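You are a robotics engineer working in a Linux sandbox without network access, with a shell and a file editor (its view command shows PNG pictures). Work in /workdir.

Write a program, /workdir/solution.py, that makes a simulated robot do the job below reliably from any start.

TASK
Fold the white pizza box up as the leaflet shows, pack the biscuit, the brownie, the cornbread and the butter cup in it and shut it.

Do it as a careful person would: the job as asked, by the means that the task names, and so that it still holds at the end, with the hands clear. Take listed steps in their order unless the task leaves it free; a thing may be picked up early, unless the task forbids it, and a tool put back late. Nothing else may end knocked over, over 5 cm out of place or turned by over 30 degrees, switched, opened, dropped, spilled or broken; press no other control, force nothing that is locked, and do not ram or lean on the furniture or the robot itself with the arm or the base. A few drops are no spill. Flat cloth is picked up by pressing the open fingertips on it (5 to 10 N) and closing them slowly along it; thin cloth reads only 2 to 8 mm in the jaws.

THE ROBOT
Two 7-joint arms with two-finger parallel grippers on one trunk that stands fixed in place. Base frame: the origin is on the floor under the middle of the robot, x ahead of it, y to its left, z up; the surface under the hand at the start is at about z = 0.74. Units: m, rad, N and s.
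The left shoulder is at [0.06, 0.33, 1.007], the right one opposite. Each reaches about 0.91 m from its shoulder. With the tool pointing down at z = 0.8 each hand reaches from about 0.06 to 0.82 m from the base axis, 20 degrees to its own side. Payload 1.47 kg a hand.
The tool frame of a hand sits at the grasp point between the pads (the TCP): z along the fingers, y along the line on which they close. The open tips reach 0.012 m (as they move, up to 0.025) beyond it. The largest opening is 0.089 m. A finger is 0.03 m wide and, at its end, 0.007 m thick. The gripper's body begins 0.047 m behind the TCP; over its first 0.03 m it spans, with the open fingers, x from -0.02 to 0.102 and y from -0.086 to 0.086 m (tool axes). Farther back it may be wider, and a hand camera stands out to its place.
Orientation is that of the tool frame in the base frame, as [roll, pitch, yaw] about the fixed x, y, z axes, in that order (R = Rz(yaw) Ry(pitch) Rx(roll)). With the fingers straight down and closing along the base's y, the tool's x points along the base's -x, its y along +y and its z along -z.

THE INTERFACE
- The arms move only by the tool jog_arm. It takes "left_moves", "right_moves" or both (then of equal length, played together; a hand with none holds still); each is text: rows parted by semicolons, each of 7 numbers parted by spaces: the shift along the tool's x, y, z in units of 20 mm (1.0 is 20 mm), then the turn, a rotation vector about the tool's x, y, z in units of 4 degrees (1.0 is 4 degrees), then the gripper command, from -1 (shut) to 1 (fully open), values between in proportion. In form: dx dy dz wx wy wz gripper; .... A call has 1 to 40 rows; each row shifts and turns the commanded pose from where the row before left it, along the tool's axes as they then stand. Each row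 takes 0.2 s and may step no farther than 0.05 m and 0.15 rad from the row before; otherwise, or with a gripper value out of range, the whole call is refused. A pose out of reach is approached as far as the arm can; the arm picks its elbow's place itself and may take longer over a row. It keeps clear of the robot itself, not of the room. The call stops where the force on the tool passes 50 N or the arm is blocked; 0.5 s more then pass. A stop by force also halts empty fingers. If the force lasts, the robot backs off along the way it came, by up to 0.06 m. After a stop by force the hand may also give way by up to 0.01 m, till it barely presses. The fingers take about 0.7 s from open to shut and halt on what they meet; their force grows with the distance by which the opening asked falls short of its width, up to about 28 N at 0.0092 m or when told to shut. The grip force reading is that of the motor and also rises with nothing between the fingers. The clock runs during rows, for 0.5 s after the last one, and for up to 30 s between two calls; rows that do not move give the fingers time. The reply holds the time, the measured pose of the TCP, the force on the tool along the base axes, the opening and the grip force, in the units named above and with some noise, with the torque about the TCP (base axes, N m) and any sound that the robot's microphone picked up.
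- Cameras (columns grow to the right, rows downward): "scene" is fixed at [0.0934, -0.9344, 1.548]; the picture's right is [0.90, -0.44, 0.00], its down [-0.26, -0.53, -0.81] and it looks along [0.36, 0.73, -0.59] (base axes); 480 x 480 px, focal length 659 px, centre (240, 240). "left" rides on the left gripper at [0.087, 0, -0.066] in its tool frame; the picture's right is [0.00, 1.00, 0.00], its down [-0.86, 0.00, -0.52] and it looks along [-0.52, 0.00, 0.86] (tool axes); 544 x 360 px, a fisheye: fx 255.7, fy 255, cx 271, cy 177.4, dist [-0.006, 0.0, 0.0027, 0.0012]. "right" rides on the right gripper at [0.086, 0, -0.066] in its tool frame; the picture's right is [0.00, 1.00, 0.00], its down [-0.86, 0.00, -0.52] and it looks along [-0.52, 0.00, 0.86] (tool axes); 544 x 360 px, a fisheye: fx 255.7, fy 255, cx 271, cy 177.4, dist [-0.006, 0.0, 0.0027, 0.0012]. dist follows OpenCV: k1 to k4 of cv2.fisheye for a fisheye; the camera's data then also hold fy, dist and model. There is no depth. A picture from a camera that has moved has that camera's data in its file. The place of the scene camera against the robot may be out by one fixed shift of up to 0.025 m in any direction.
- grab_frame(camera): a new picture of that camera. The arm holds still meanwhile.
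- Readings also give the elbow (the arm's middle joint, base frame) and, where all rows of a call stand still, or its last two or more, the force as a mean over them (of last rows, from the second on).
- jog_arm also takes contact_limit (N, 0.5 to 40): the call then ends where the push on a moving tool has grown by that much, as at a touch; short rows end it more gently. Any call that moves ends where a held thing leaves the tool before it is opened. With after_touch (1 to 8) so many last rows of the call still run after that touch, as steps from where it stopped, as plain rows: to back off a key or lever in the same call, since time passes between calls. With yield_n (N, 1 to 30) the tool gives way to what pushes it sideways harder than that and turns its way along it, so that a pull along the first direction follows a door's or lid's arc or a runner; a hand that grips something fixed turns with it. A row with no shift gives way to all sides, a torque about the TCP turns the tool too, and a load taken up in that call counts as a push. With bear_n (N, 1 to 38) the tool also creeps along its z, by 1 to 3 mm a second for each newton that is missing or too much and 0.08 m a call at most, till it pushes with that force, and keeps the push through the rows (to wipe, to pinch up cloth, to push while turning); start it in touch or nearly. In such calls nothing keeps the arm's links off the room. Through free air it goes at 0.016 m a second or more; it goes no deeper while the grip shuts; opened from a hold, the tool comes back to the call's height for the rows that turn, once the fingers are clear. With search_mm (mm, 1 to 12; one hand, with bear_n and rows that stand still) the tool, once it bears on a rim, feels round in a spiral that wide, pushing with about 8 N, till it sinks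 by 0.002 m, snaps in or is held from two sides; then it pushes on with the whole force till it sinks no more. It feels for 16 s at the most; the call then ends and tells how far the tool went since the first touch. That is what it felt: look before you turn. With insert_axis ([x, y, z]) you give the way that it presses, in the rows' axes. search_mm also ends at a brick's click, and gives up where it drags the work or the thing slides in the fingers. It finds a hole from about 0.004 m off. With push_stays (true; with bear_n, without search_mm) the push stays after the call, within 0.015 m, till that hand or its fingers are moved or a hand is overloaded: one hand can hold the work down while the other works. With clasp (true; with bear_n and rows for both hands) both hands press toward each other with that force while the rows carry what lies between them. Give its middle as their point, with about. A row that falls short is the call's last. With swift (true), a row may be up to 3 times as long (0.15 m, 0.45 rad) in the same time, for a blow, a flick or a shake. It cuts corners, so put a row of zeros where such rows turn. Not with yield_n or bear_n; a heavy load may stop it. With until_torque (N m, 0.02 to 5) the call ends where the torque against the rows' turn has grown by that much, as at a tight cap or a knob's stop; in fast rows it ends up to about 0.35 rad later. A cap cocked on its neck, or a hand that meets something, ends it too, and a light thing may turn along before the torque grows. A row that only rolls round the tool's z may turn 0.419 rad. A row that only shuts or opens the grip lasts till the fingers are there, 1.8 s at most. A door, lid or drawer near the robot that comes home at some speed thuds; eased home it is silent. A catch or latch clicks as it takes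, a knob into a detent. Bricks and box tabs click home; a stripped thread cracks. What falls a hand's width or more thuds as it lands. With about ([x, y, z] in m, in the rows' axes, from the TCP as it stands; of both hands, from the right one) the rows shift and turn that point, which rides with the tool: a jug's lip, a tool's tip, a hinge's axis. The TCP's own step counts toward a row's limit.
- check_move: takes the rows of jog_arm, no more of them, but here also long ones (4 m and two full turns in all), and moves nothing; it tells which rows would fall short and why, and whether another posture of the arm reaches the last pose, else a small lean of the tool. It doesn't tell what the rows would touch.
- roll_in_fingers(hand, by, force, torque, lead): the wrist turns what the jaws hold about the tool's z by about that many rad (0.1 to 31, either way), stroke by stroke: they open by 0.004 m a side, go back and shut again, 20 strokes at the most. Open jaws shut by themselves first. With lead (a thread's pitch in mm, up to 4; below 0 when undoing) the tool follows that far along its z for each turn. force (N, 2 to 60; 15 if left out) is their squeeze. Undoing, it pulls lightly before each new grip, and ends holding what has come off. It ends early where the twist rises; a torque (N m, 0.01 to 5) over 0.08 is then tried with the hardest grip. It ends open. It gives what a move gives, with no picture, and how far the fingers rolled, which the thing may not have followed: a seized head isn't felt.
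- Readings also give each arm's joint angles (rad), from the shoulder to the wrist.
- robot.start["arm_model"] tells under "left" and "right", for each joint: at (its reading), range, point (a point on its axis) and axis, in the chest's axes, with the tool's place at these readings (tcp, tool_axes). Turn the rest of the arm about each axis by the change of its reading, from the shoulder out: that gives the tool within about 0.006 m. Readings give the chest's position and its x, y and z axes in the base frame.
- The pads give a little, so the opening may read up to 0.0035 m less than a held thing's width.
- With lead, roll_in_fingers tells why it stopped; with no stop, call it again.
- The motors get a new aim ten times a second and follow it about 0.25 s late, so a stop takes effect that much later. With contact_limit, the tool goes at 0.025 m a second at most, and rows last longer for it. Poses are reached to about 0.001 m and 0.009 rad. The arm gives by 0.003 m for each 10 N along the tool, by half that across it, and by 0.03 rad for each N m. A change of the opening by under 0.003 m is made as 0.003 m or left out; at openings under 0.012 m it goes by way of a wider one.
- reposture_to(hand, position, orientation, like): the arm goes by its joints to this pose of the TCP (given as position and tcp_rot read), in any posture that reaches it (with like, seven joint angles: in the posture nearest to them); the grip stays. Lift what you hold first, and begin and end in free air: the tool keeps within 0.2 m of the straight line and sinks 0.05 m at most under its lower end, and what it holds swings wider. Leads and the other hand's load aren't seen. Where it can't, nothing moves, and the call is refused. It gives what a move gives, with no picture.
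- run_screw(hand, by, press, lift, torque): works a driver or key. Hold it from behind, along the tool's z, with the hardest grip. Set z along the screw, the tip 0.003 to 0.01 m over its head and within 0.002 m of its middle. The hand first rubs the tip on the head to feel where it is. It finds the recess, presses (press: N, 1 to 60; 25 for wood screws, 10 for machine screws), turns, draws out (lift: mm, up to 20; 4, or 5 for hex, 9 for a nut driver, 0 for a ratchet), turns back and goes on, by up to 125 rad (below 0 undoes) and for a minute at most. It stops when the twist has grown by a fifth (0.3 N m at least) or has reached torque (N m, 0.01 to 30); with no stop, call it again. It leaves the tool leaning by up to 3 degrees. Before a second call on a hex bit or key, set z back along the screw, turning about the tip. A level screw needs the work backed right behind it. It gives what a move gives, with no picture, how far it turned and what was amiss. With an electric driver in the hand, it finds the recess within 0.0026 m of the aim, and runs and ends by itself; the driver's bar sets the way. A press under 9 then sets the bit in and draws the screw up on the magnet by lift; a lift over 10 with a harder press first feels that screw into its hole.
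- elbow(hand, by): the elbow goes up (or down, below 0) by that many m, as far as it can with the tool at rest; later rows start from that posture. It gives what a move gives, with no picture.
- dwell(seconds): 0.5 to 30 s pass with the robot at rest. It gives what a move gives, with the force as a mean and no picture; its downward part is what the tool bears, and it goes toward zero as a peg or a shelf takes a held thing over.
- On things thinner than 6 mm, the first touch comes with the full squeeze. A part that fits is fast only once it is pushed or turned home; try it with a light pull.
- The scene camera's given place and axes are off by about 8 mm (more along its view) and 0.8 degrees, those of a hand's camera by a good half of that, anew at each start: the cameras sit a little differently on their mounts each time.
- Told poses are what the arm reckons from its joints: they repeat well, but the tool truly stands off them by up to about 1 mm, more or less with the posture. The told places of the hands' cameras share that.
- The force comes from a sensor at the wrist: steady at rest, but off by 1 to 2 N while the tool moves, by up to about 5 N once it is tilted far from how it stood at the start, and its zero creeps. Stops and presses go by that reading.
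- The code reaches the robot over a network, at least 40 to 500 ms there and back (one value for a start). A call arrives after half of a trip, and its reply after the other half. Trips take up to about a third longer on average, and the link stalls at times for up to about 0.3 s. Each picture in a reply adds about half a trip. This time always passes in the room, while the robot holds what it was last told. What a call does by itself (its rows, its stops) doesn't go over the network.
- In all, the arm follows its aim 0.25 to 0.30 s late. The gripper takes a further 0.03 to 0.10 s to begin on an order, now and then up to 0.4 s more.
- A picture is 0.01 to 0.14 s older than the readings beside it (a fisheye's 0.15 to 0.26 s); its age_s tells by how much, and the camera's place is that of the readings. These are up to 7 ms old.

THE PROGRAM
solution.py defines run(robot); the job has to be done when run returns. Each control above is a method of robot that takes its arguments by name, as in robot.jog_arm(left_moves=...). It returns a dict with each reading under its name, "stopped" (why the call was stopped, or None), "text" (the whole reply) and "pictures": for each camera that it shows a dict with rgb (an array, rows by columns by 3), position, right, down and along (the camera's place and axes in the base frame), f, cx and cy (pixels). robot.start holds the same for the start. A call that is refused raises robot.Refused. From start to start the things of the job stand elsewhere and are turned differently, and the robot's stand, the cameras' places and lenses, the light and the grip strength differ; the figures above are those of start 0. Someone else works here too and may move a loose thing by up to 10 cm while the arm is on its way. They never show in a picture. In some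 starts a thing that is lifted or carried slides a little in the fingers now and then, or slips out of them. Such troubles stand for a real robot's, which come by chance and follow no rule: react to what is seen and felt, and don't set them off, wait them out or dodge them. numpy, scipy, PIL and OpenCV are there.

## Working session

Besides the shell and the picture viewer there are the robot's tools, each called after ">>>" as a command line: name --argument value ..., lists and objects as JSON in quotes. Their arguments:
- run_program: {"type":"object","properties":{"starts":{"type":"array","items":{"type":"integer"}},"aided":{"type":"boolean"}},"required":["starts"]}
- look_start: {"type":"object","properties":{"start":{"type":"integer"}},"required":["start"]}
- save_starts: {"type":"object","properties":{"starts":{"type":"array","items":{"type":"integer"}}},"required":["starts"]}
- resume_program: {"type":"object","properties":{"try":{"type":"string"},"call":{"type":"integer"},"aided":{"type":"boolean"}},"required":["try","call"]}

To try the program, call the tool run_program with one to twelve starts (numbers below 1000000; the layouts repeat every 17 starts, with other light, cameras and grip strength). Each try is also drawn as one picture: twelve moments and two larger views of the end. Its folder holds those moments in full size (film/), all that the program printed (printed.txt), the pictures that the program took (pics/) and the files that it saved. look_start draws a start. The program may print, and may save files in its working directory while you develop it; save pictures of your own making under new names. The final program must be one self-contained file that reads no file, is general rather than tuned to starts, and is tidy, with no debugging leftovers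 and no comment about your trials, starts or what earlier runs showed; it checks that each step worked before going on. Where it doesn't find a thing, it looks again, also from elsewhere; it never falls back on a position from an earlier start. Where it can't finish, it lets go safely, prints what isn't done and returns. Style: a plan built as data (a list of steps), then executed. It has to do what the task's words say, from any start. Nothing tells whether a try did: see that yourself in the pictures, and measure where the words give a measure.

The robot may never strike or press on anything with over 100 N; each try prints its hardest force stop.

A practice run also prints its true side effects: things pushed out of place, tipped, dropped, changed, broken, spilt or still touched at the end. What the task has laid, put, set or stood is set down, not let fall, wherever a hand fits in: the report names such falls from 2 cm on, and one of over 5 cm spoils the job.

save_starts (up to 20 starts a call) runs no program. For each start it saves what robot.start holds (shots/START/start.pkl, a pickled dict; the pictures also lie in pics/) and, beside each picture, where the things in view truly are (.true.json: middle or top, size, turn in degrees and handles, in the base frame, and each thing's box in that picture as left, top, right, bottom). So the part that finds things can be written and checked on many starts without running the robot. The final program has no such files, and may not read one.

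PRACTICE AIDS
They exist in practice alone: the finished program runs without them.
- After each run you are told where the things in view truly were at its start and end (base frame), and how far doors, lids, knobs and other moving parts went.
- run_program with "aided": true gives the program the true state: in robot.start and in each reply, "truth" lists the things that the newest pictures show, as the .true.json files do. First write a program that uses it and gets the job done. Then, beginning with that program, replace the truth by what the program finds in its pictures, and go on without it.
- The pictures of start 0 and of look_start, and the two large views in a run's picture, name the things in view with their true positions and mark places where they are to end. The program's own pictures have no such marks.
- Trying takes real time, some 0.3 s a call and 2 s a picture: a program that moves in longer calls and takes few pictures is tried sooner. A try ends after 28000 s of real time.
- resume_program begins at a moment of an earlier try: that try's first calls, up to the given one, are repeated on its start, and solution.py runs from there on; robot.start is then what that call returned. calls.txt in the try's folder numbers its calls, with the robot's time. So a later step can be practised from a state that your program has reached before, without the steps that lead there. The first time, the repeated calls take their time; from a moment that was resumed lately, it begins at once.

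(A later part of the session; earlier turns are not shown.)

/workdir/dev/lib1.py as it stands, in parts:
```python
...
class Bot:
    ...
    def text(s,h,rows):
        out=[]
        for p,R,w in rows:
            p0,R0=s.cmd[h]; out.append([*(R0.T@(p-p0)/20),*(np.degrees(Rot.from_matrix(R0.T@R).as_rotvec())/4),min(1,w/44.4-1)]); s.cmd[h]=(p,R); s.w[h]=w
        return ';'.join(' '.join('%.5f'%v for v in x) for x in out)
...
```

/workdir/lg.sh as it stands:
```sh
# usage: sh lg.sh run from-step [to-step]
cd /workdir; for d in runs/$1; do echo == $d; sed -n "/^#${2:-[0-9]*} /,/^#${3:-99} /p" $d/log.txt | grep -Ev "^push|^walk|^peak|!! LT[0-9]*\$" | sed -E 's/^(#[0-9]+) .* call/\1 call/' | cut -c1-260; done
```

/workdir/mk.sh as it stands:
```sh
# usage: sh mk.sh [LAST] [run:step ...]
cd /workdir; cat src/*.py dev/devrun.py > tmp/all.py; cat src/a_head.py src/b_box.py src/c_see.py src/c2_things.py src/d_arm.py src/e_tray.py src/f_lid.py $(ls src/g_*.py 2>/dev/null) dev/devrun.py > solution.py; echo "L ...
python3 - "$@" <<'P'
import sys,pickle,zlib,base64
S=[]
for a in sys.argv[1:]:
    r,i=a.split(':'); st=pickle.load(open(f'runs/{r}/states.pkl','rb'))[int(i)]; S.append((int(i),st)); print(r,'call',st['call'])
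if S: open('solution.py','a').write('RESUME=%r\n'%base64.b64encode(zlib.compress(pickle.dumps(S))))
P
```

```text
truly, at the start (base frame, m): white pizza box middle [0.615, -0.146, 0.741], turned 166.0 degrees; biscuit middle [0.527, 0.085, 0.752], turned 82.0 degrees; white pizza box inside top [0.615, -0.148, 0.743], turned 166.0 degrees; brownie middle [0.62, 0.09, 0.751], turned -99.0 degrees; cornbread middle [0.716, 0.095, 0.752], turned -80.0 degrees; butter cup middle [0.791, 0.078, 0.75], turned -4.0 degrees; white pizza box right back ear middle [0.474, -0.235, 0.741], turned to 0.0 degrees (shut 90.0, open 0.0); white pizza box right side middle [0.503, -0.118, 0.741], turned to 0.0 degrees (shut 90.0, open 0.0); white pizza box back wall middle [0.586, -0.263, 0.741], turned to 0.0 degrees (shut 90.0, open 0.0); white pizza box right lid wing middle [0.455, -0.353, 0.741], turned to 0.0 degrees (shut 90.0, open 0.0); white pizza box right front ear middle [0.532, 0.001, 0.741], turned to -0.0 degrees (shut 90.0, open 0.0); white pizza box lid middle [0.558, -0.375, 0.741], turned to 0.0 degrees (shut 90.0, open 0.0); white pizza box front wall middle [0.644, -0.029, 0.742], turned to 0.0 degrees (shut 90.0, open 0.0); white pizza box wall top middle [0.651, -0.002, 0.742], turned to 0.0 degrees (shut 90.0, open 0.0); white pizza box left back ear middle [0.698, -0.291, 0.741], turned to 0.0 degrees (shut 90.0, open 0.0); white pizza box left side middle [0.727, -0.174, 0.741], turned to 0.0 degrees (shut 90.0, open 0.0)
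truly, at the end (base frame, m): white pizza box inside top [0.571, -0.168, 0.743], turned 174.0 degrees; white pizza box back wall middle [0.56, -0.263, 0.766], turned to 87.5 degrees (shut 90.0, open 0.0); white pizza box right lid wing middle [0.484, -0.16, 0.77], turned to 87.7 degrees (shut 90.0, open 0.0); white pizza box lid middle [0.57, -0.173, 0.789], turned to 93.0 degrees (shut 90.0, open 0.0); white pizza box right side middle [0.48, -0.156, 0.766], turned to 89.4 degrees (shut 90.0, open 0.0); sausage slice middle [0.666, 0.445, 0.745], turned 60.0 degrees; thyme bunch middle [0.537, -0.671, 0.763], turned -142.0 degrees; white pizza box left lid wing middle [0.658, -0.18, 0.77], turned to 87.7 degrees (shut 90.0, open 0.0); white pizza box left side middle [0.662, -0.176, 0.766], turned to 89.3 degrees (shut 90.0, open 0.0); small jalapeno middle [0.609, -0.668, 0.764], turned -127.0 degrees; white pizza box wall top middle [0.582, -0.073, 0.79], turned to 81.2 degrees (shut 90.0, open 0.0); white pizza box lid flap middle [0.581, -0.081, 0.768], turned to 86.7 degrees (shut 90.0, open 0.0); small peeled onion middle [0.679, -0.651, 0.77], turned -90.0 degrees; white pizza box inner wall middle [0.581, -0.077, 0.767], turned to 97.8 degrees (shut 90.0, open 0.0)
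truly, parts that move: white pizza box right back ear turns from 90 (shut) to 0 (open) degrees: 0 at the start, -3.2 to 157.9 on the way, 89.4 at the end; white pizza box right side turns from 90 (shut) to 0 (open) degrees: 0 at the start, 0 to 136 on the way, 89.4 at the end; white pizza box back wall turns from 90 (shut) to 0 (open) degrees: 0 at the start, -0.1 to 90.5 on the way, 87.5 at the end; white pizza box right lid wing turns from 90 (shut) to 0 (open) degrees: 0 at the start, 0 to 99.9 on the way, 87.7 at the end; white pizza box right front ear turns from 90 (shut) to 0 (open) degrees: -0 at the start, -3.2 to 113.5 on the way, 89.6 at the end; white pizza box lid turns from 90 (shut) to 0 (open) degrees: 0 at the start, -4 to 93 on the way, 93 at the end; white pizza box front wall turns from 90 (shut) to 0 (open) degrees: 0 at the start, 0 to 90.7 on the way, 89.5 at the end; white pizza box wall top turns from 90 (shut) to 0 (open) degrees: 0 at the start, 0 to 97.7 on the way, 81.2 at the end
The box is folded, packed and shut.

start 116: the program ran to its end; ended at 802 s after 355 calls; force stops 0; side effects: none; picture: runs/066_start116/film.png
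truly, at the start (base frame, m): white pizza box middle [0.494, -0.236, 0.741], turned 158.0 degrees; biscuit middle [0.405, 0.048, 0.752], turned 52.0 degrees; white pizza box inside top [0.494, -0.238, 0.743], turned 158.0 degrees; brownie middle [0.612, 0.018, 0.751], turned -138.0 degrees; cornbread middle [0.498, 0.029, 0.752], turned 30.0 degrees; butter cup middle [0.723, -0.051, 0.75], turned -170.0 degrees; white pizza box back wall middle [0.45, -0.348, 0.741], turned to -0.0 degrees (shut 90.0, open 0.0); white pizza box right back ear middle [0.343, -0.305, 0.741], turned to 0.0 degrees (shut 90.0, open 0.0); white pizza box right side middle [0.387, -0.193, 0.741], turned to 0.0 degrees (shut 90.0, open 0.0); white pizza box left back ear middle [0.557, -0.39, 0.741], turned to 0.0 degrees (shut 90.0, open 0.0); white pizza box lid middle [0.407, -0.456, 0.741], turned to 0.0 degrees (shut 90.0, open 0.0); white pizza box right lid wing middle [0.308, -0.42, 0.741], turned to 0.0 degrees (shut 90.0, open 0.0); white pizza box left side middle [0.602, -0.279, 0.741], turned to 0.0 degrees (shut 90.0, open 0.0); white pizza box left lid wing middle [0.505, -0.498, 0.741], turned to 0.0 degrees (shut 90.0, open 0.0); white pizza box right front ear middle [0.432, -0.08, 0.741], turned to -0.0 degrees (shut 90.0, open 0.0); white pizza box front wall middle [0.539, -0.124, 0.741], turned to -0.0 degrees (shut 90.0, open 0.0)
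truly, at the end (base frame, m): white pizza box inside top [0.507, -0.225, 0.743], turned 173.0 degrees; white pizza box back wall middle [0.495, -0.32, 0.766], turned to 87.4 degrees (shut 90.0, open 0.0); white pizza box lid middle [0.506, -0.23, 0.788], turned to 93.3 degrees (shut 90.0, open 0.0); sausage slice middle [0.566, 0.395, 0.745], turned 60.0 degrees; white pizza box right lid wing middle [0.42, -0.216, 0.769], turned to 87.7 degrees (shut 90.0, open 0.0); white pizza box right side middle [0.416, -0.211, 0.766], turned to 89.5 degrees (shut 90.0, open 0.0); white pizza box left lid wing middle [0.594, -0.238, 0.769], turned to 87.7 degrees (shut 90.0, open 0.0); white pizza box left side middle [0.598, -0.235, 0.766], turned to 89.3 degrees (shut 90.0, open 0.0); white pizza box wall top middle [0.519, -0.13, 0.79], turned to 81.5 degrees (shut 90.0, open 0.0); white pizza box inner wall middle [0.518, -0.134, 0.767], turned to 97.5 degrees (shut 90.0, open 0.0); white pizza box front wall middle [0.519, -0.127, 0.766], turned to 89.5 degrees (shut 90.0, open 0.0); pick block middle [0.703, 0.435, 0.754], turned 0.0 degrees; thyme bunch middle [0.437, -0.721, 0.763], turned -142.0 degrees; small jalapeno middle [0.509, -0.718, 0.764], turned -127.0 degrees; small peeled onion middle [0.579, -0.701, 0.77], turned -90.0 degrees
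truly, parts that move: white pizza box back wall turns from 90 (shut) to 0 (open) degrees: -0 at the start, -0.1 to 90.5 on the way, 87.4 at the end; white pizza box right back ear turns from 90 (shut) to 0 (open) degrees: 0 at the start, -2.6 to 157.1 on the way, 89.4 at the end; white pizza box right side turns from 90 (shut) to 0 (open) degrees: 0 at the start, 0 to 135.7 on the way, 89.5 at the end; white pizza box left back ear turns from 90 (shut) to 0 (open) degrees: 0 at the start, -2.6 to 156 on the way, 89.5 at the end; white pizza box lid turns from 90 (shut) to 0 (open) degrees: 0 at the start, -1.6 to 93.3 on the way, 93.3 at the end; white pizza box right lid wing turns from 90 (shut) to 0 (open) degrees: 0 at the start, 0 to 102.4 on the way, 87.7 at the end; white pizza box left side turns from 90 (shut) to 0 (open) degrees: 0 at the start, 0 to 135.7 on the way, 89.3 at the end; white pizza box left lid wing turns from 90 (shut) to 0 (open) degrees: 0 at the start, 0 to 105.5 on the way, 87.7 at the end
The box is folded, packed and shut.

start 2042: the program ran to its end; ended at 878 s after 383 calls; force stops 0; side effects: none; picture: runs/066_start2042/film.png
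truly, at the start (base frame, m): white pizza box middle [0.638, -0.263, 0.741], turned 158.0 degrees; biscuit middle [0.587, 0.02, 0.752], turned -105.0 degrees; white pizza box inside top [0.638, -0.264, 0.743], turned 158.0 degrees; brownie middle [0.509, -0.076, 0.751], turned 92.0 degrees; cornbread middle [0.69, 0.026, 0.752], turned -103.0 degrees; butter cup middle [0.823, 0.029, 0.75], turned -9.0 degrees; white pizza box right front ear middle [0.576, -0.107, 0.741], turned to -0.0 degrees (shut 90.0, open 0.0); white pizza box right back ear middle [0.487, -0.332, 0.741], turned to 0.0 degrees (shut 90.0, open 0.0); white pizza box right side middle [0.531, -0.22, 0.741], turned to 0.0 degrees (shut 90.0, open 0.0); white pizza box right lid wing middle [0.452, -0.447, 0.741], turned to 0.0 degrees (shut 90.0, open 0.0); white pizza box inner wall middle [0.703, -0.1, 0.741], turned to 0.0 degrees (shut 90.0, open 0.0); white pizza box back wall middle [0.594, -0.375, 0.741], turned to -0.0 degrees (shut 90.0, open 0.0); white pizza box wall top middle [0.693, -0.125, 0.741], turned to -0.0 degrees (shut 90.0, open 0.0); white pizza box front wall middle [0.683, -0.151, 0.741], turned to -0.0 degrees (shut 90.0, open 0.0); white pizza box lid middle [0.551, -0.483, 0.741], turned to 0.0 degrees (shut 90.0, open 0.0); sausage slice middle [0.666, 0.395, 0.745], turned 60.0 degrees
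truly, at the end (base frame, m): white pizza box inside top [0.566, -0.186, 0.743], turned 172.0 degrees; white pizza box back wall middle [0.552, -0.281, 0.766], turned to 87.5 degrees (shut 90.0, open 0.0); white pizza box lid middle [0.565, -0.191, 0.789], turned to 92.9 degrees (shut 90.0, open 0.0); white pizza box right lid wing middle [0.479, -0.175, 0.77], turned to 87.7 degrees (shut 90.0, open 0.0); white pizza box right side middle [0.475, -0.171, 0.766], turned to 89.4 degrees (shut 90.0, open 0.0); white pizza box left lid wing middle [0.652, -0.201, 0.77], turned to 87.7 degrees (shut 90.0, open 0.0); white pizza box left side middle [0.657, -0.197, 0.766], turned to 89.3 degrees (shut 90.0, open 0.0); white pizza box wall top middle [0.58, -0.091, 0.79], turned to 81.8 degrees (shut 90.0, open 0.0); white pizza box lid flap middle [0.579, -0.1, 0.768], turned to 86.8 degrees (shut 90.0, open 0.0); white pizza box inner wall middle [0.579, -0.095, 0.767], turned to 97.2 degrees (shut 90.0, open 0.0); thyme bunch middle [0.537, -0.721, 0.763], turned -142.0 degrees; white pizza box front wall middle [0.58, -0.088, 0.766], turned to 89.5 degrees (shut 90.0, open 0.0)
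truly, parts that move: white pizza box right front ear turns from 90 (shut) to 0 (open) degrees: -0 at the start, -0.9 to 113.5 on the way, 89.6 at the end; white pizza box right back ear turns from 90 (shut) to 0 (open) degrees: 0 at the start, -0.9 to 159.4 on the way, 89.4 at the end; white pizza box right side turns from 90 (shut) to 0 (open) degrees: 0 at the start, 0 to 134.7 on the way, 89.4 at the end; white pizza box right lid wing turns from 90 (shut) to 0 (open) degrees: 0 at the start, 0 to 101.7 on the way, 87.7 at the end; white pizza box inner wall turns from 90 (shut) to 0 (open) degrees: 0 at the start, 0 to 109 on the way, 97.2 at the end; white pizza box back wall turns from 90 (shut) to 0 (open) degrees: -0 at the start, -0.1 to 90.5 on the way, 87.5 at the end; white pizza box wall top turns from 90 (shut) to 0 (open) degrees: -0 at the start, -0 to 97.5 on the way, 81.8 at the end; white pizza box front wall turns from 90 (shut) to 0 (open) degrees: -0 at the start, -0 to 90.6 on the way, 89.5 at the end
The box is folded, packed and shut.

start 3012: the program ran to its end; ended at 1005 s after 428 calls; force stops 0; side effects: none; picture: runs/066_start3012/film.png
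truly, at the start (base frame, m): white pizza box middle [0.481, 0.019, 0.741], turned -173.0 degrees; biscuit middle [0.331, 0.182, 0.752], turned -37.0 degrees; white pizza box inside top [0.481, 0.018, 0.743], turned -173.0 degrees; brownie middle [0.483, 0.279, 0.751], turned 165.0 degrees; cornbread middle [0.682, 0.19, 0.752], turned 49.0 degrees; butter cup middle [0.404, 0.271, 0.75], turned -17.0 degrees; white pizza box right side middle [0.366, 0.004, 0.741], turned to 0.0 degrees (shut 90.0, open 0.0); white pizza box back wall middle [0.496, -0.1, 0.741], turned to -0.0 degrees (shut 90.0, open 0.0); white pizza box front wall middle [0.465, 0.139, 0.741], turned to -0.0 degrees (shut 90.0, open 0.0); white pizza box left side middle [0.595, 0.034, 0.741], turned to 0.0 degrees (shut 90.0, open 0.0); white pizza box right back ear middle [0.382, -0.115, 0.741], turned to 0.0 degrees (shut 90.0, open 0.0); white pizza box wall top middle [0.461, 0.166, 0.741], turned to -0.0 degrees (shut 90.0, open 0.0); white pizza box right front ear middle [0.35, 0.126, 0.741], turned to -0.0 degrees (shut 90.0, open 0.0); white pizza box left back ear middle [0.611, -0.085, 0.741], turned to 0.0 degrees (shut 90.0, open 0.0); white pizza box inner wall middle [0.458, 0.193, 0.741], turned to 0.0 degrees (shut 90.0, open 0.0); white pizza box left front ear middle [0.579, 0.156, 0.741], turned to -0.0 degrees (shut 90.0, open 0.0)
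truly, at the end (base frame, m): white pizza box middle [0.464, 0.074, 0.741], turned -167.0 degrees; biscuit middle [0.418, 0.1, 0.755], turned -45.0 degrees; small jalapeno middle [0.46, -0.518, 0.764], turned -127.0 degrees; thyme bunch middle [0.387, -0.521, 0.763], turned -142.0 degrees; small peeled onion middle [0.529, -0.501, 0.77], turned -90.0 degrees; small peeled onion middle [0.523, -0.567, 0.77], turned -50.0 degrees; white pizza box lid flap middle [0.445, 0.156, 0.809], turned to 87.8 degrees (shut 90.0, open 0.0); small checkered board middle [0.453, -0.567, 0.747], turned -90.0 degrees; white pizza box wall top middle [0.443, 0.165, 0.79], turned to 84.8 degrees (shut 90.0, open 0.0); small jalapeno middle [0.454, -0.616, 0.764], turned 37.0 degrees; scallion bunch middle [0.387, -0.615, 0.764], turned -128.0 degrees; white pizza box front wall middle [0.442, 0.168, 0.766], turned to 89.4 degrees (shut 90.0, open 0.0); sausage slice middle [0.516, 0.595, 0.745], turned 60.0 degrees; small peeled onion middle [0.529, -0.633, 0.77], turned -10.0 degrees; white pizza box lid middle [0.467, 0.064, 0.809], turned to 81.5 degrees (shut 90.0, open 0.0); prep pot lid middle [0.643, -0.6, 0.756], turned -90.0 degrees
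truly, parts that move: white pizza box right side turns from 90 (shut) to 0 (open) degrees: 0 at the start, 0 to 137.1 on the way, 89.3 at the end; white pizza box back wall turns from 90 (shut) to 0 (open) degrees: -0 at the start, -0 to 90.5 on the way, 86.2 at the end; white pizza box front wall turns from 90 (shut) to 0 (open) degrees: -0 at the start, -0 to 90.7 on the way, 89.4 at the end; white pizza box left side turns from 90 (shut) to 0 (open) degrees: 0 at the start, 0 to 134.8 on the way, 88.8 at the end; white pizza box right back ear turns from 90 (shut) to 0 (open) degrees: 0 at the start, -5.4 to 159.2 on the way, 90 at the end; white pizza box wall top turns from 90 (shut) to 0 (open) degrees: -0 at the start, -0 to 97.8 on the way, 84.8 at the end; white pizza box right front ear turns from 90 (shut) to 0 (open) degrees: -0 at the start, -5.4 to 114.6 on the way, 89.6 at the end; white pizza box left back ear turns from 90 (shut) to 0 (open) degrees: 0 at the start, -1.1 to 154.6 on the way, 89.3 at the end
Could not fold the far wing in: the right hand met something on its way.
Could not tuck the flap in and press the lid shut: the flap stands on the front wall.
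Could not tuck the flap in and press the lid shut: the flap stands on the front wall.
Could not tuck the flap in and press the lid shut: the flap stands on the front wall.
Could not tuck the flap in and press the lid shut: the flap stands on the front wall.
Not done: tuck the flap in and press the lid shut; take the hands away.

start 4016: the program ran to its end; ended at 873 s after 359 calls; force stops 0; side effects: none; picture: runs/066_start4016/film.png
truly, at the start (base frame, m): white pizza box middle [0.641, -0.22, 0.741], turned -174.0 degrees; biscuit middle [0.491, 0.078, 0.752], turned -39.0 degrees; white pizza box inside top [0.641, -0.222, 0.743], turned -174.0 degrees; brownie middle [0.598, 0.11, 0.751], turned -68.0 degrees; cornbread middle [0.761, 0.054, 0.752], turned -98.0 degrees; butter cup middle [0.882, 0.089, 0.75], turned -74.0 degrees; white pizza box inner wall middle [0.624, -0.046, 0.741], turned to 0.0 degrees (shut 90.0, open 0.0); white pizza box right side middle [0.526, -0.232, 0.741], turned to 0.0 degrees (shut 90.0, open 0.0); white pizza box right front ear middle [0.514, -0.11, 0.741], turned to -0.0 degrees (shut 90.0, open 0.0); white pizza box wall top middle [0.627, -0.073, 0.741], turned to -0.0 degrees (shut 90.0, open 0.0); white pizza box right back ear middle [0.538, -0.351, 0.741], turned to 0.0 degrees (shut 90.0, open 0.0); white pizza box front wall middle [0.629, -0.1, 0.741], turned to -0.0 degrees (shut 90.0, open 0.0); sausage slice middle [0.666, 0.445, 0.745], turned 60.0 degrees; white pizza box left front ear middle [0.744, -0.087, 0.741], turned to -0.0 degrees (shut 90.0, open 0.0); white pizza box back wall middle [0.653, -0.341, 0.741], turned to -0.0 degrees (shut 90.0, open 0.0); white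 pizza box right lid wing middle [0.559, -0.469, 0.741], turned to 0.0 degrees (shut 90.0, open 0.0)
truly, at the end (base frame, m): white pizza box inside top [0.582, -0.146, 0.743], turned 173.0 degrees; white pizza box back wall middle [0.57, -0.241, 0.766], turned to 87.4 degrees (shut 90.0, open 0.0); sausage slice middle [0.666, 0.445, 0.745], turned 60.0 degrees; white pizza box right lid wing middle [0.495, -0.137, 0.77], turned to 87.7 degrees (shut 90.0, open 0.0); white pizza box lid middle [0.582, -0.151, 0.789], turned to 92.9 degrees (shut 90.0, open 0.0); white pizza box right side middle [0.492, -0.132, 0.766], turned to 89.6 degrees (shut 90.0, open 0.0); sausage slice middle [0.666, 0.525, 0.745], turned 10.0 degrees; thyme bunch middle [0.537, -0.671, 0.763], turned -142.0 degrees; small jalapeno middle [0.609, -0.668, 0.764], turned -127.0 degrees; white pizza box left lid wing middle [0.669, -0.159, 0.77], turned to 87.7 degrees (shut 90.0, open 0.0); white pizza box left side middle [0.674, -0.156, 0.766], turned to 89.2 degrees (shut 90.0, open 0.0); small peeled onion middle [0.679, -0.651, 0.77], turned -90.0 degrees
truly, parts that move: white pizza box inner wall turns from 90 (shut) to 0 (open) degrees: 0 at the start, 0 to 108 on the way, 97.8 at the end; white pizza box right side turns from 90 (shut) to 0 (open) degrees: 0 at the start, 0 to 135.3 on the way, 89.6 at the end; white pizza box right front ear turns from 90 (shut) to 0 (open) degrees: -0 at the start, -1.9 to 114.3 on the way, 89.6 at the end; white pizza box wall top turns from 90 (shut) to 0 (open) degrees: -0 at the start, -0 to 97.6 on the way, 81.3 at the end; white pizza box right back ear turns from 90 (shut) to 0 (open) degrees: 0 at the start, -1.9 to 160.2 on the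 way, 89.4 at the end; white pizza box front wall turns from 90 (shut) to 0 (open) degrees: -0 at the start, -0 to 90.7 on the way, 89.5 at the end; white pizza box left front ear turns from 90 (shut) to 0 (open) degrees: -0 at the start, -2.3 to 111.6 on the way, 89.6 at the end; white pizza box back wall turns from 90 (shut) to 0 (open) degrees: -0 at the start, -0.2 to 90.5 on the way, 87.4 at the end
The box is folded, packed and shut.

start 5003: the program ran to its end; ended at 870 s after 356 calls; force stops 0; side effects: none; picture: runs/066_start5003/film.png
truly, at the start (base frame, m): white pizza box middle [0.546, -0.208, 0.741], turned 159.0 degrees; biscuit middle [0.464, 0.107, 0.752], turned 69.0 degrees; white pizza box inside top [0.546, -0.209, 0.743], turned 159.0 degrees; brownie middle [0.688, 0.01, 0.751], turned -129.0 degrees; cornbread middle [0.871, 0.097, 0.752], turned 62.0 degrees; butter cup middle [0.753, 0.095, 0.75], turned -29.0 degrees; white pizza box right side middle [0.438, -0.167, 0.741], turned to 0.0 degrees (shut 90.0, open 0.0); white pizza box right front ear middle [0.481, -0.052, 0.741], turned to -0.0 degrees (shut 90.0, open 0.0); white pizza box right back ear middle [0.396, -0.28, 0.741], turned to 0.0 degrees (shut 90.0, open 0.0); white pizza box front wall middle [0.589, -0.095, 0.741], turned to -0.0 degrees (shut 90.0, open 0.0); white pizza box back wall middle [0.504, -0.321, 0.741], turned to -0.0 degrees (shut 90.0, open 0.0); white pizza box wall top middle [0.598, -0.069, 0.741], turned to -0.0 degrees (shut 90.0, open 0.0); sausage slice middle [0.616, 0.445, 0.745], turned 60.0 degrees; white pizza box inner wall middle [0.608, -0.044, 0.741], turned to 0.0 degrees (shut 90.0, open 0.0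); white pizza box left side middle [0.654, -0.248, 0.741], turned to 0.0 degrees (shut 90.0, open 0.0); white pizza box right lid wing middle [0.363, -0.395, 0.741], turned to 0.0 degrees (shut 90.0, open 0.0)
truly, at the end (base frame, m): white pizza box inside top [0.553, -0.203, 0.743], turned 171.0 degrees; white pizza box back wall middle [0.539, -0.297, 0.766], turned to 88.2 degrees (shut 90.0, open 0.0); white pizza box lid middle [0.552, -0.207, 0.789], turned to 92.1 degrees (shut 90.0, open 0.0); white pizza box right lid wing middle [0.466, -0.191, 0.77], turned to 87.7 degrees (shut 90.0, open 0.0); white pizza box right side middle [0.462, -0.187, 0.766], turned to 89.2 degrees (shut 90.0, open 0.0); sausage slice middle [0.616, 0.445, 0.745], turned 60.0 degrees; sausage slice middle [0.616, 0.525, 0.745], turned 10.0 degrees; white pizza box left lid wing middle [0.64, -0.217, 0.77], turned to 87.7 degrees (shut 90.0, open 0.0); thyme bunch middle [0.487, -0.671, 0.763], turned -142.0 degrees; white pizza box left side middle [0.644, -0.215, 0.766], turned to 89.2 degrees (shut 90.0, open 0.0); small jalapeno middle [0.559, -0.668, 0.764], turned -127.0 degrees; white pizza box wall top middle [0.567, -0.109, 0.79], turned to 81.5 degrees (shut 90.0, open 0.0); white pizza box lid flap middle [0.566, -0.116, 0.769], turned to 87.7 degrees (shut 90.0, open 0.0); small peeled onion middle [0.629, -0.651, 0.77], turned -90.0 degrees; white pizza box inner wall middle [0.567, -0.112, 0.767], turned to 97.5 degrees (shut 90.0, open 0.0); white pizza box front wall middle [0.568, -0.105, 0.766], turned to 89.5 degrees (shut 90.0, open 0.0)
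truly, parts that move: white pizza box right side turns from 90 (shut) to 0 (open) degrees: 0 at the start, 0 to 136.3 on the way, 89.2 at the end; white pizza box right front ear turns from 90 (shut) to 0 (open) degrees: -0 at the start, -3.7 to 112.9 on the way, 89.6 at the end; white pizza box right back ear turns from 90 (shut) to 0 (open) degrees: 0 at the start, -3.7 to 162.3 on the way, 91 at the end; white pizza box front wall turns from 90 (shut) to 0 (open) degrees: -0 at the start, -0 to 90.6 on the way, 89.5 at the end; white pizza box back wall turns from 90 (shut) to 0 (open) degrees: -0 at the start, -0.2 to 90.5 on the way, 88.2 at the end; white pizza box wall top turns from 90 (shut) to 0 (open) degrees: -0 at the start, -0 to 97.4 on the way, 81.5 at the end; white pizza box inner wall turns from 90 (shut) to 0 (open) degrees: 0 at the start, 0 to 108.2 on the way, 97.5 at the end; white pizza box left side turns from 90 (shut) to 0 (open) degrees: 0 at the start, 0 to 136.2 on the way, 89.2 at the end
The box is folded, packed and shut.

start 6009: the program ran to its end; ended at 953 s after 365 calls; force stops 0; side effects: none; picture: runs/066_start6009/film.png
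truly, at the start (base frame, m): white pizza box middle [0.455, -0.169, 0.741], turned 156.0 degrees; biscuit middle [0.653, 0.131, 0.752], turned 86.0 degrees; white pizza box inside top [0.455, -0.17, 0.743], turned 156.0 degrees; brownie middle [0.465, 0.108, 0.751], turned -85.0 degrees; cornbread middle [0.686, 0.045, 0.752], turned -51.0 degrees; butter cup middle [0.399, 0.071, 0.75], turned 87.0 degrees; white pizza box right side middle [0.35, -0.122, 0.741], turned to 0.0 degrees (shut 90.0, open 0.0); white pizza box front wall middle [0.504, -0.059, 0.741], turned to -0.0 degrees (shut 90.0, open 0.0); white pizza box back wall middle [0.406, -0.279, 0.741], turned to -0.0 degrees (shut 90.0, open 0.0); white pizza box left side middle [0.561, -0.216, 0.741], turned to 0.0 degrees (shut 90.0, open 0.0); white pizza box wall top middle [0.516, -0.034, 0.741], turned to -0.0 degrees (shut 90.0, open 0.0); white pizza box right front ear middle [0.4, -0.01, 0.741], turned to -0.0 degrees (shut 90.0, open 0.0); white pizza box right back ear middle [0.301, -0.232, 0.741], turned to 0.0 degrees (shut 90.0, open 0.0); white pizza box inner wall middle [0.527, -0.009, 0.741], turned to 0.0 degrees (shut 90.0, open 0.0); white pizza box left front ear middle [0.611, -0.104, 0.741], turned to -0.0 degrees (shut 90.0, open 0.0); white pizza box left back ear middle [0.512, -0.326, 0.741], turned to 0.0 degrees (shut 90.0, open 0.0)
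truly, at the end (base frame, m): white pizza box inside top [0.541, -0.125, 0.743], turned 178.0 degrees; white pizza box back wall middle [0.539, -0.221, 0.766], turned to 88.2 degrees (shut 90.0, open 0.0); small peeled onion middle [0.529, -0.601, 0.77], turned -90.0 degrees; small jalapeno middle [0.459, -0.618, 0.764], turned -127.0 degrees; thyme bunch middle [0.387, -0.621, 0.763], turned -142.0 degrees; white pizza box lid middle [0.541, -0.13, 0.789], turned to 92.2 degrees (shut 90.0, open 0.0); white pizza box right lid wing middle [0.454, -0.124, 0.77], turned to 87.7 degrees (shut 90.0, open 0.0); white pizza box right side middle [0.45, -0.121, 0.766], turned to 89.6 degrees (shut 90.0, open 0.0); small peeled onion middle [0.523, -0.667, 0.77], turned -50.0 degrees; small checkered board middle [0.453, -0.667, 0.747], turned -90.0 degrees; small jalapeno middle [0.454, -0.716, 0.764], turned 37.0 degrees; scallion bunch middle [0.387, -0.715, 0.764], turned -128.0 degrees; white pizza box left lid wing middle [0.629, -0.129, 0.77], turned to 87.7 degrees (shut 90.0, open 0.0); white pizza box left side middle [0.633, -0.126, 0.766], turned to 89.2 degrees (shut 90.0, open 0.0); small peeled onion middle [0.529, -0.733, 0.77], turned -10.0 degrees
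truly, parts that move: white pizza box right side turns from 90 (shut) to 0 (open) degrees: 0 at the start, 0 to 136.9 on the way, 89.6 at the end; white pizza box front wall turns from 90 (shut) to 0 (open) degrees: -0 at the start, -0 to 90.6 on the way, 89.5 at the end; white pizza box back wall turns from 90 (shut) to 0 (open) degrees: -0 at the start, -0.1 to 90.5 on the way, 88.2 at the end; white pizza box left side turns from 90 (shut) to 0 (open) degrees: 0 at the start, 0 to 135.8 on the way, 89.2 at the end; white pizza box wall top turns from 90 (shut) to 0 (open) degrees: -0 at the start, -0 to 97.8 on the way, 81.5 at the end; white pizza box right front ear turns from 90 (shut) to 0 (open) degrees: -0 at the start, -4.9 to 113 on the way, 89.6 at the end; white pizza box right back ear turns from 90 (shut) to 0 (open) degrees: 0 at the start, -4.9 to 159 on the way, 89.5 at the end; white pizza box inner wall turns from 90 (shut) to 0 (open) degrees: 0 at the start, 0 to 109.4 on the way, 97.6 at the end
The box is folded, packed and shut.

start 70005: the program ran to its end; ended at 888 s after 354 calls; force stops 0; side effects: none; picture: runs/066_start70005/film.png
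truly, at the start (base frame, m): white pizza box middle [0.595, -0.142, 0.741], turned 161.0 degrees; biscuit middle [0.451, 0.064, 0.752], turned -117.0 degrees; white pizza box inside top [0.594, -0.143, 0.743], turned 161.0 degrees; brownie middle [0.671, 0.101, 0.751], turned 62.0 degrees; cornbread middle [0.582, 0.133, 0.752], turned 124.0 degrees; butter cup middle [0.779, 0.148, 0.75], turned 54.0 degrees; white pizza box right back ear middle [0.447, -0.218, 0.741], turned to 0.0 degrees (shut 90.0, open 0.0); white pizza box right side middle [0.485, -0.104, 0.741], turned to 0.0 degrees (shut 90.0, open 0.0); white pizza box back wall middle [0.556, -0.256, 0.741], turned to -0.0 degrees (shut 90.0, open 0.0); white pizza box right lid wing middle [0.417, -0.334, 0.741], turned to 0.0 degrees (shut 90.0, open 0.0); white pizza box right front ear middle [0.525, 0.012, 0.741], turned to -0.0 degrees (shut 90.0, open 0.0); white pizza box lid middle [0.519, -0.365, 0.741], turned to 0.0 degrees (shut 90.0, open 0.0); white pizza box inner wall middle [0.651, 0.024, 0.741], turned to 0.0 degrees (shut 90.0, open 0.0); white pizza box front wall middle [0.634, -0.027, 0.741], turned to -0.0 degrees (shut 90.0, open 0.0); white pizza box wall top middle [0.642, -0.001, 0.741], turned to -0.0 degrees (shut 90.0, open 0.0); white pizza box left back ear middle [0.665, -0.293, 0.741], turned to 0.0 degrees (shut 90.0, open 0.0)
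truly, at the end (base frame, m): white pizza box inside top [0.582, -0.148, 0.743], turned 173.0 degrees; white pizza box back wall middle [0.569, -0.243, 0.766], turned to 87.4 degrees (shut 90.0, open 0.0); thyme bunch middle [0.487, -0.621, 0.763], turned -142.0 degrees; sausage slice middle [0.616, 0.495, 0.745], turned 60.0 degrees; small jalapeno middle [0.559, -0.618, 0.764], turned -127.0 degrees; white pizza box right lid wing middle [0.494, -0.139, 0.77], turned to 87.7 degrees (shut 90.0, open 0.0); white pizza box lid middle [0.581, -0.153, 0.788], turned to 93.2 degrees (shut 90.0, open 0.0); white pizza box right side middle [0.491, -0.134, 0.766], turned to 89.4 degrees (shut 90.0, open 0.0); sausage slice middle [0.616, 0.575, 0.745], turned 10.0 degrees; small peeled onion middle [0.629, -0.601, 0.77], turned -90.0 degrees; small checkered board middle [0.553, -0.667, 0.747], turned -90.0 degrees; scallion bunch middle [0.487, -0.715, 0.764], turned -128.0 degrees; small peeled onion middle [0.623, -0.667, 0.77], turned -50.0 degrees; white pizza box left lid wing middle [0.668, -0.161, 0.77], turned to 87.7 degrees (shut 90.0, open 0.0); small jalapeno middle [0.554, -0.716, 0.764], turned 37.0 degrees; white pizza box left side middle [0.673, -0.158, 0.766], turned to 89.3 degrees (shut 90.0, open 0.0)
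truly, parts that move: white pizza box right back ear turns from 90 (shut) to 0 (open) degrees: 0 at the start, -3.4 to 158.5 on the way, 89.4 at the end; white pizza box right side turns from 90 (shut) to 0 (open) degrees: 0 at the start, 0 to 136.1 on the way, 89.4 at the end; white pizza box back wall turns from 90 (shut) to 0 (open) degrees: -0 at the start, -0.1 to 90.5 on the way, 87.4 at the end; white pizza box right lid wing turns from 90 (shut) to 0 (open) degrees: 0 at the start, 0 to 99.7 on the way, 87.7 at the end; white pizza box right front ear turns from 90 (shut) to 0 (open) degrees: -0 at the start, -3.4 to 114.6 on the way, 89.6 at the end; white pizza box lid turns from 90 (shut) to 0 (open) degrees: 0 at the start, -2.1 to 93.2 on the way, 93.2 at the end; white pizza box inner wall turns from 90 (shut) to 0 (open) degrees: 0 at the start, 0 to 109.7 on the way, 97.4 at the end; white pizza box front wall turns from 90 (shut) to 0 (open) degrees: -0 at the start, -0 to 90.6 on the way, 89.5 at the end
The box is folded, packed and shut.

start 800017: the program ran to its end; ended at 811 s after 355 calls; force stops 0; side effects: none; picture: runs/066_start800017/film.png
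truly, at the start (base frame, m): white pizza box middle [0.494, -0.236, 0.741], turned 158.0 degrees; biscuit middle [0.405, 0.049, 0.752], turned 52.0 degrees; white pizza box inside top [0.494, -0.238, 0.743], turned 158.0 degrees; brownie middle [0.612, 0.019, 0.751], turned -138.0 degrees; cornbread middle [0.498, 0.029, 0.752], turned 30.0 degrees; butter cup middle [0.723, -0.051, 0.75], turned -170.0 degrees; white pizza box back wall middle [0.45, -0.348, 0.741], turned to -0.0 degrees (shut 90.0, open 0.0); white pizza box left back ear middle [0.558, -0.39, 0.741], turned to 0.0 degrees (shut 90.0, open 0.0); white pizza box lid middle [0.407, -0.456, 0.741], turned to 0.0 degrees (shut 90.0, open 0.0); white pizza box right back ear middle [0.343, -0.305, 0.741], turned to 0.0 degrees (shut 90.0, open 0.0); white pizza box left side middle [0.602, -0.278, 0.741], turned to 0.0 degrees (shut 90.0, open 0.0); white pizza box left lid wing middle [0.505, -0.498, 0.741], turned to 0.0 degrees (shut 90.0, open 0.0); white pizza box right side middle [0.387, -0.193, 0.741], turned to 0.0 degrees (shut 90.0, open 0.0); white pizza box right lid wing middle [0.308, -0.42, 0.741], turned to 0.0 degrees (shut 90.0, open 0.0); white pizza box right front ear middle [0.432, -0.08, 0.741], turned to -0.0 degrees (shut 90.0, open 0.0); white pizza box front wall middle [0.539, -0.124, 0.741], turned to -0.0 degrees (shut 90.0, open 0.0)
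truly, at the end (base frame, m): white pizza box inside top [0.521, -0.251, 0.743], turned 169.0 degrees; white pizza box back wall middle [0.503, -0.346, 0.766], turned to 87.4 degrees (shut 90.0, open 0.0); white pizza box lid middle [0.52, -0.257, 0.789], turned to 93.1 degrees (shut 90.0, open 0.0); white pizza box right lid wing middle [0.435, -0.237, 0.77], turned to 87.7 degrees (shut 90.0, open 0.0); white pizza box right side middle [0.432, -0.233, 0.766], turned to 89.6 degrees (shut 90.0, open 0.0); sausage slice middle [0.566, 0.395, 0.745], turned 60.0 degrees; sausage slice middle [0.566, 0.475, 0.745], turned 10.0 degrees; white pizza box left lid wing middle [0.607, -0.27, 0.77], turned to 87.7 degrees (shut 90.0, open 0.0); white pizza box left side middle [0.612, -0.267, 0.766], turned to 89.3 degrees (shut 90.0, open 0.0); white pizza box wall top middle [0.539, -0.158, 0.79], turned to 81.3 degrees (shut 90.0, open 0.0); white pizza box lid flap middle [0.537, -0.166, 0.768], turned to 86.6 degrees (shut 90.0, open 0.0); white pizza box inner wall middle [0.538, -0.161, 0.767], turned to 97.7 degrees (shut 90.0, open 0.0); white pizza box front wall middle [0.54, -0.155, 0.766], turned to 89.5 degrees (shut 90.0, open 0.0); pick block middle [0.703, 0.435, 0.754], turned 0.0 degrees; thyme bunch middle [0.437, -0.721, 0.763], turned -142.0 degrees; small jalapeno middle [0.51, -0.718, 0.764], turned -127.0 degrees
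truly, parts that move: white pizza box back wall turns from 90 (shut) to 0 (open) degrees: -0 at the start, -0.1 to 90.5 on the way, 87.4 at the end; white pizza box left back ear turns from 90 (shut) to 0 (open) degrees: 0 at the start, -5.5 to 155.7 on the way, 89.5 at the end; white pizza box lid turns from 90 (shut) to 0 (open) degrees: 0 at the start, -1.4 to 93.1 on the way, 93.1 at the end; white pizza box right back ear turns from 90 (shut) to 0 (open) degrees: 0 at the start, -4.8 to 157.3 on the way, 89.4 at the end; white pizza box left side turns from 90 (shut) to 0 (open) degrees: 0 at the start, 0 to 137.2 on the way, 89.3 at the end; white pizza box left lid wing turns from 90 (shut) to 0 (open) degrees: 0 at the start, 0 to 108.9 on the way, 87.7 at the end; white pizza box right side turns from 90 (shut) to 0 (open) degrees: 0 at the start, 0 to 136.9 on the way, 89.6 at the end; white pizza box right lid wing turns from 90 (shut) to 0 (open) degrees: 0 at the start, 0 to 100.1 on the way, 87.7 at the end
The box is folded, packed and shut.
```

```bash
cd /workdir && sh mk.sh && python3 - <<'EOF'
import glob
from PIL import Image,ImageDraw
fs=sorted(glob.glob('/workdir/runs/066_start3012/pics/*.png'))[-11:]
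fs=[fs[i] for i in (1,2,3,4,5,6)]
im=Image.new('RGB',(544*3,720))
for i,f in enumerate(fs):
    p=Image.open(f); ImageDraw.Draw(p).text((3,3),f[-14:],fill='cyan'); im.paste(p,(i//2*544,i%2*360))
im.save('/workdir/tmp/f3012.png')
EOF
```

```text
(no output)
```

View /workdir/tmp/f3012.png

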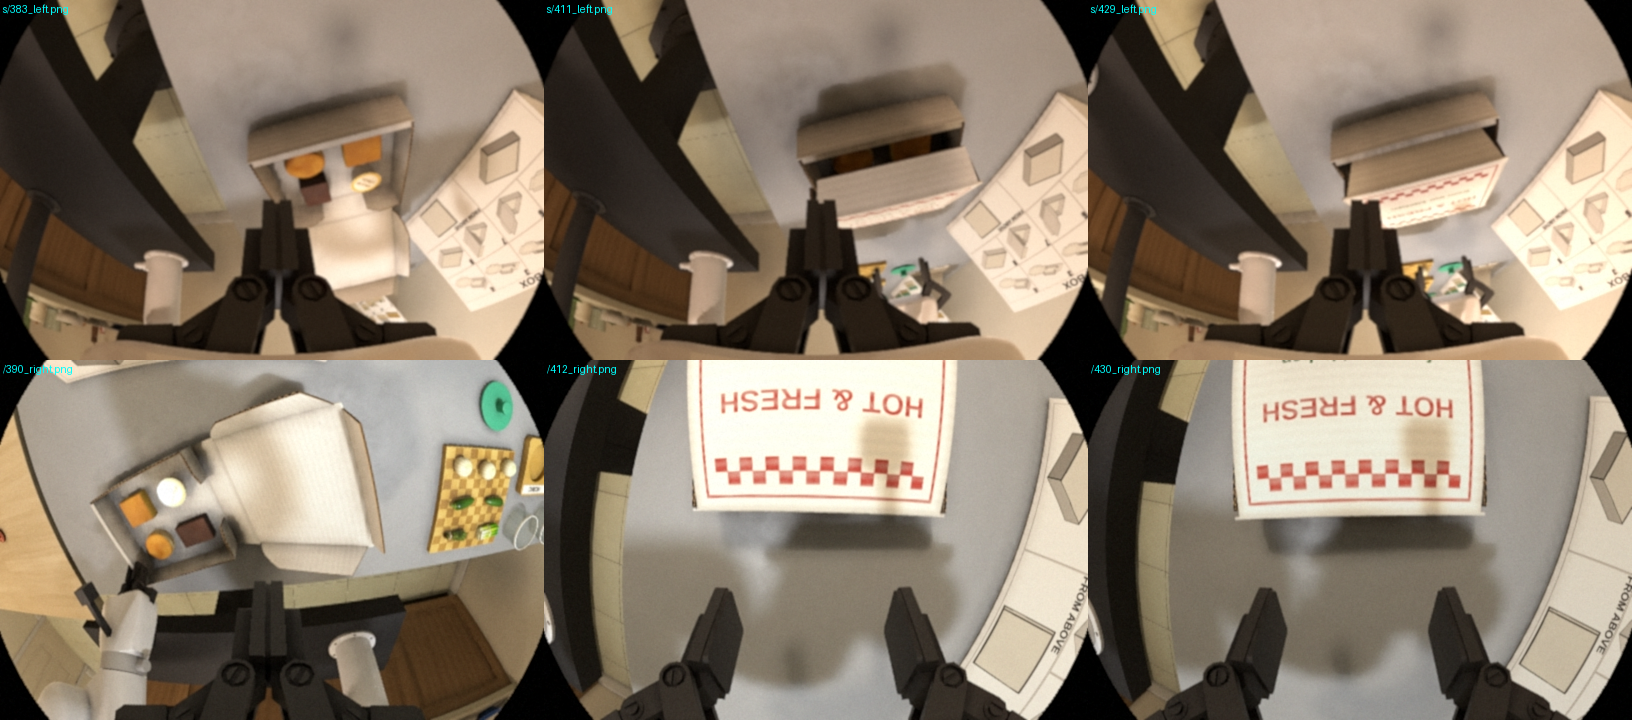

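>>> run_program --starts '[3012]' --aided true

```text
start 3012: the program ran to its end; ended at 821 s after 371 calls; force stops 0; side effects: none; picture: runs/067_start3012/film.png
truly, at the start (base frame, m): white pizza box middle [0.481, 0.019, 0.741], turned -173.0 degrees; biscuit middle [0.331, 0.182, 0.752], turned -37.0 degrees; white pizza box inside top [0.481, 0.018, 0.743], turned -173.0 degrees; brownie middle [0.483, 0.279, 0.751], turned 165.0 degrees; cornbread middle [0.682, 0.19, 0.752], turned 49.0 degrees; butter cup middle [0.404, 0.271, 0.75], turned -17.0 degrees; white pizza box right side middle [0.366, 0.004, 0.741], turned to 0.0 degrees (shut 90.0, open 0.0); white pizza box back wall middle [0.496, -0.1, 0.741], turned to -0.0 degrees (shut 90.0, open 0.0); white pizza box front wall middle [0.465, 0.139, 0.741], turned to -0.0 degrees (shut 90.0, open 0.0); white pizza box left side middle [0.595, 0.034, 0.741], turned to 0.0 degrees (shut 90.0, open 0.0); white pizza box right back ear middle [0.382, -0.115, 0.741], turned to 0.0 degrees (shut 90.0, open 0.0); white pizza box wall top middle [0.461, 0.166, 0.741], turned to -0.0 degrees (shut 90.0, open 0.0); white pizza box right front ear middle [0.35, 0.126, 0.741], turned to -0.0 degrees (shut 90.0, open 0.0); white pizza box left back ear middle [0.611, -0.085, 0.741], turned to 0.0 degrees (shut 90.0, open 0.0); white pizza box inner wall middle [0.458, 0.193, 0.741], turned to 0.0 degrees (shut 90.0, open 0.0); white pizza box left front ear middle [0.579, 0.156, 0.741], turned to -0.0 degrees (shut 90.0, open 0.0)
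truly, at the end (base frame, m): white pizza box inside top [0.484, 0.02, 0.743], turned -167.0 degrees; small jalapeno middle [0.46, -0.518, 0.764], turned -127.0 degrees; thyme bunch middle [0.387, -0.521, 0.763], turned -142.0 degrees; small peeled onion middle [0.529, -0.501, 0.77], turned -90.0 degrees; small peeled onion middle [0.523, -0.567, 0.77], turned -50.0 degrees; small checkered board middle [0.453, -0.567, 0.747], turned -90.0 degrees; small jalapeno middle [0.454, -0.616, 0.764], turned 37.0 degrees; scallion bunch middle [0.387, -0.615, 0.764], turned -128.0 degrees; sausage slice middle [0.516, 0.595, 0.745], turned 60.0 degrees; small peeled onion middle [0.529, -0.633, 0.77], turned -10.0 degrees; white pizza box wall top middle [0.463, 0.112, 0.79], turned to 81.5 degrees (shut 90.0, open 0.0); white pizza box front wall middle [0.463, 0.116, 0.766], turned to 89.5 degrees (shut 90.0, open 0.0); white pizza box inner wall middle [0.464, 0.109, 0.767], turned to 97.6 degrees (shut 90.0, open 0.0); white pizza box lid flap middle [0.465, 0.105, 0.769], turned to 87.4 degrees (shut 90.0, open 0.0); prep pot lid middle [0.643, -0.6, 0.756], turned -90.0 degrees; sausage slice middle [0.516, 0.675, 0.745], turned 10.0 degrees
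truly, parts that move: white pizza box right side turns from 90 (shut) to 0 (open) degrees: 0 at the start, 0 to 136.5 on the way, 89.5 at the end; white pizza box back wall turns from 90 (shut) to 0 (open) degrees: -0 at the start, -0 to 90.5 on the way, 87.9 at the end; white pizza box front wall turns from 90 (shut) to 0 (open) degrees: -0 at the start, -0 to 90.7 on the way, 89.5 at the end; white pizza box left side turns from 90 (shut) to 0 (open) degrees: 0 at the start, 0 to 136 on the way, 89.2 at the end; white pizza box right back ear turns from 90 (shut) to 0 (open) degrees: 0 at the start, -4.1 to 160.8 on the way, 90 at the end; white pizza box wall top turns from 90 (shut) to 0 (open) degrees: -0 at the start, -0 to 97.8 on the way, 81.5 at the end; white pizza box right front ear turns from 90 (shut) to 0 (open) degrees: -0 at the start, -4.1 to 113.2 on the way, 89.6 at the end; white pizza box left back ear turns from 90 (shut) to 0 (open) degrees: 0 at the start, -3.2 to 155.8 on the way, 89.4 at the end
```

```bash
cd /workdir && sh lg.sh "067_start3012" 10 12 | cut -c1-170; sh lg.sh "067_start3012" 22 24 | cut -c1-170; grep -n "dwell\|reposture" runs/066_start3012/calls.txt | cut -d: -f2 | awk '{printf "%s:%s:%s ",$1,$2,substr($4,1,1)}'; echo; grep "dwell" runs/067_start3012/calls.txt | awk '{printf "%s:%s ",$1,$2}'; grep -h "^seat" runs/056*/log.txt runs/063*/log.txt | cut -c1-120
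```

```text
== runs/067_start3012
#10 call 150 t=334 -10,17,32,65 6,27,40,-5
 loc 0.60 1 e[0.5 -1.3 -0.5]
pinch 2.7 R[-91.4 -34.3 14.7] F[-0.3 0.9 2.4] e[-0.4 -0.2 0.5] ns=90 nfe=86 fw=43
level L[9.7 64.5 51.4] F[-0.6 2.5 6.4] e[0.2 -3.3 -0.5] fs=88 nfe=90 ffe=105 fw=91 wt=82 iw=10
open w43.7 g0 M[-11. -2. 2.] L[9.9 94.5 64.2] F[0.2 0.6 1.5] e[0.5 -1.3 -0.5] fs=81 ffe=87 fw=78 wt=66 iw=5
b w44.1 g1 M[-22. 1. 1.] L[8.5 77.5 27.2] F[0.7 0.2 4.7] e[-0.4 -0.2 0.5] fs=90 ffe=90 fw=90 wt=98 iw=17
down w35.0 g2 M[-18. -1. 0.] L[8.7 80.7 19.7] F[-1.2 -0.4 4. ] e[-0.4 -0.2 0.5] iw=38
down w30.0 g4 M[-20. -9. 4.] L[9.5 87.3 9.4] F[1. 2. 0.] e[-0.5 -1.2 -0.5] wt=94 iw=66
down w12.5 g28 M[-68. 12. -3.] L[9.6 94.5 11.4] F[-0.3 1.3 1.5] e[0.6 -0.3 -0.5] wt=73 iw=107
down w9.1 g19 M[-6. -3. 7.] L[9.4 93.3 10.3] F[0.1 -0.4 -0.3] e[-0.4 -0.2 -0.5]
pinch 9.1 L[9.5 93.2 10.3] F[-0.2 -0.7 -0.5] e[-0.4 -0.2 -0.5]
#11 call 175 t=385 24,5,-2,36 6,32,34,-92
   !! heard: click, click
seat L[8. 92.4 51.4] F[2.7 -2. 10.2] e[-0.5 -1.2 0.5] wt=81 iw=98
#12 call 179 t=392 24,5,-1,36 6,32,34,-92
== runs/067_start3012
#22 call 353 t=762 52,-40,3,97 -11,27,26,-105
tucked L[14.7 50.3 96.3] F[-0.1 5.4 1.3] R[0.1 -112.9 25.2] F[-0.8 -3.5 0.2] e[0.3 -0.2 0.8] bw=88 lid=72 fl=108
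lowered L[15.1 55.7 67.5] F[0.9 4.1 1.4] R[0.2 -112.8 25.2] F[-0.7 -3.3 0.3] e[0.3 -0.2 0.8] lid=82 fl=111
caught e[-0.3 2. 0.8] fl=93
pressed L[-0.2 65.4 53.7] F[-0.2 0. 0.8] R[-0.1 -111.3 25.4] F[-0.4 0.4 0.5] e[-0.3 2. 0.8] lid=92 fl=88
 loc 0.60 1 lid~94 e[0.7 -0.3 0.3]
#23 call 366 t=808 50,-39,6,92 -14,26,25,-103
END e[0.7 -0.3 0.3]
last e[0.7 -0.3 0.3]
4:8.6:r 6:13.2:r 49:107.6:d 69:160.3:r 89:203.3:d 99:223.5:d 107:239.7:d 122:272.4:d 130:288.6:d 146:326.4:d 163:366.9:d 201:444.5:d 204:456.4:d 214:481.3:r 219:490.2:r 235:532.5:d 247:568.5:d 347:772.6:d 357:792.0:d 374:838.5:r 377:846.5:r 391:891.3:r 394:898.6:r 408:944.2:r 411:951.5:r 425:997.5:r 428:1004.9:r 
49:108.6 89:203.8 99:224.4 107:240.2 122:272.9 130:288.2 146:326.0 163:364.8 201:443.0 204:454.8 216:487.9 228:524.3 335:730.7 346:750.8 361:800.7 seat L[9.2 92.1 51.8] F[2.1 -2.9 16. ] e[-0.2 2.1 0.1] iw=98
seat L[8.9 92.6 50.8] F[2.5 -1.7 15.4] e[0.8 -0.3 0.6] wt=81 iw=98
seat L[9.6 92. 51. ] F[3.9 -3.2 14.8] e[1.3 -2.1 -0.3] wt=81 iw=98
seat L[8.8 92. 51.3] F[4.8 -0.6 13.7] e[0.6 -1.4 -0.6] wt=81 iw=98
seat L[9.5 93.1 51.6] F[1.6 -2.4 12.6] e[1.1 -0.1 -0.4] wt=80 iw=98
seat L[8.7 92.4 51.7] F[3.3 -2.9 15.3] e[-0.8 2.8 0.6] wt=81 iw=98
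seat L[8.8 92.4 51.6] F[3.7 -1.3 14.9] e[-0.2 0.5 -0.1] wt=81 iw=98
seat L[9. 91.9 51.4] F[3.8 -3.8 15.5] e[0.8 -0.1 0.3] wt=81 iw=98
seat L[8.4 91.2 51. ] F[4.9 -2. 15.2] e[0. -0.3 0.5] wt=81 iw=98
seat L[8.3 92.4 51.7] F[2.7 -1.4 12.2] e[0.5 0.4 0.2] wt=81 iw=98
seat L[8.3 90.5 51.2] F[3.9 -1.2 14.2] e[-1. -1.2 0.7] wt=81 iw=98
```

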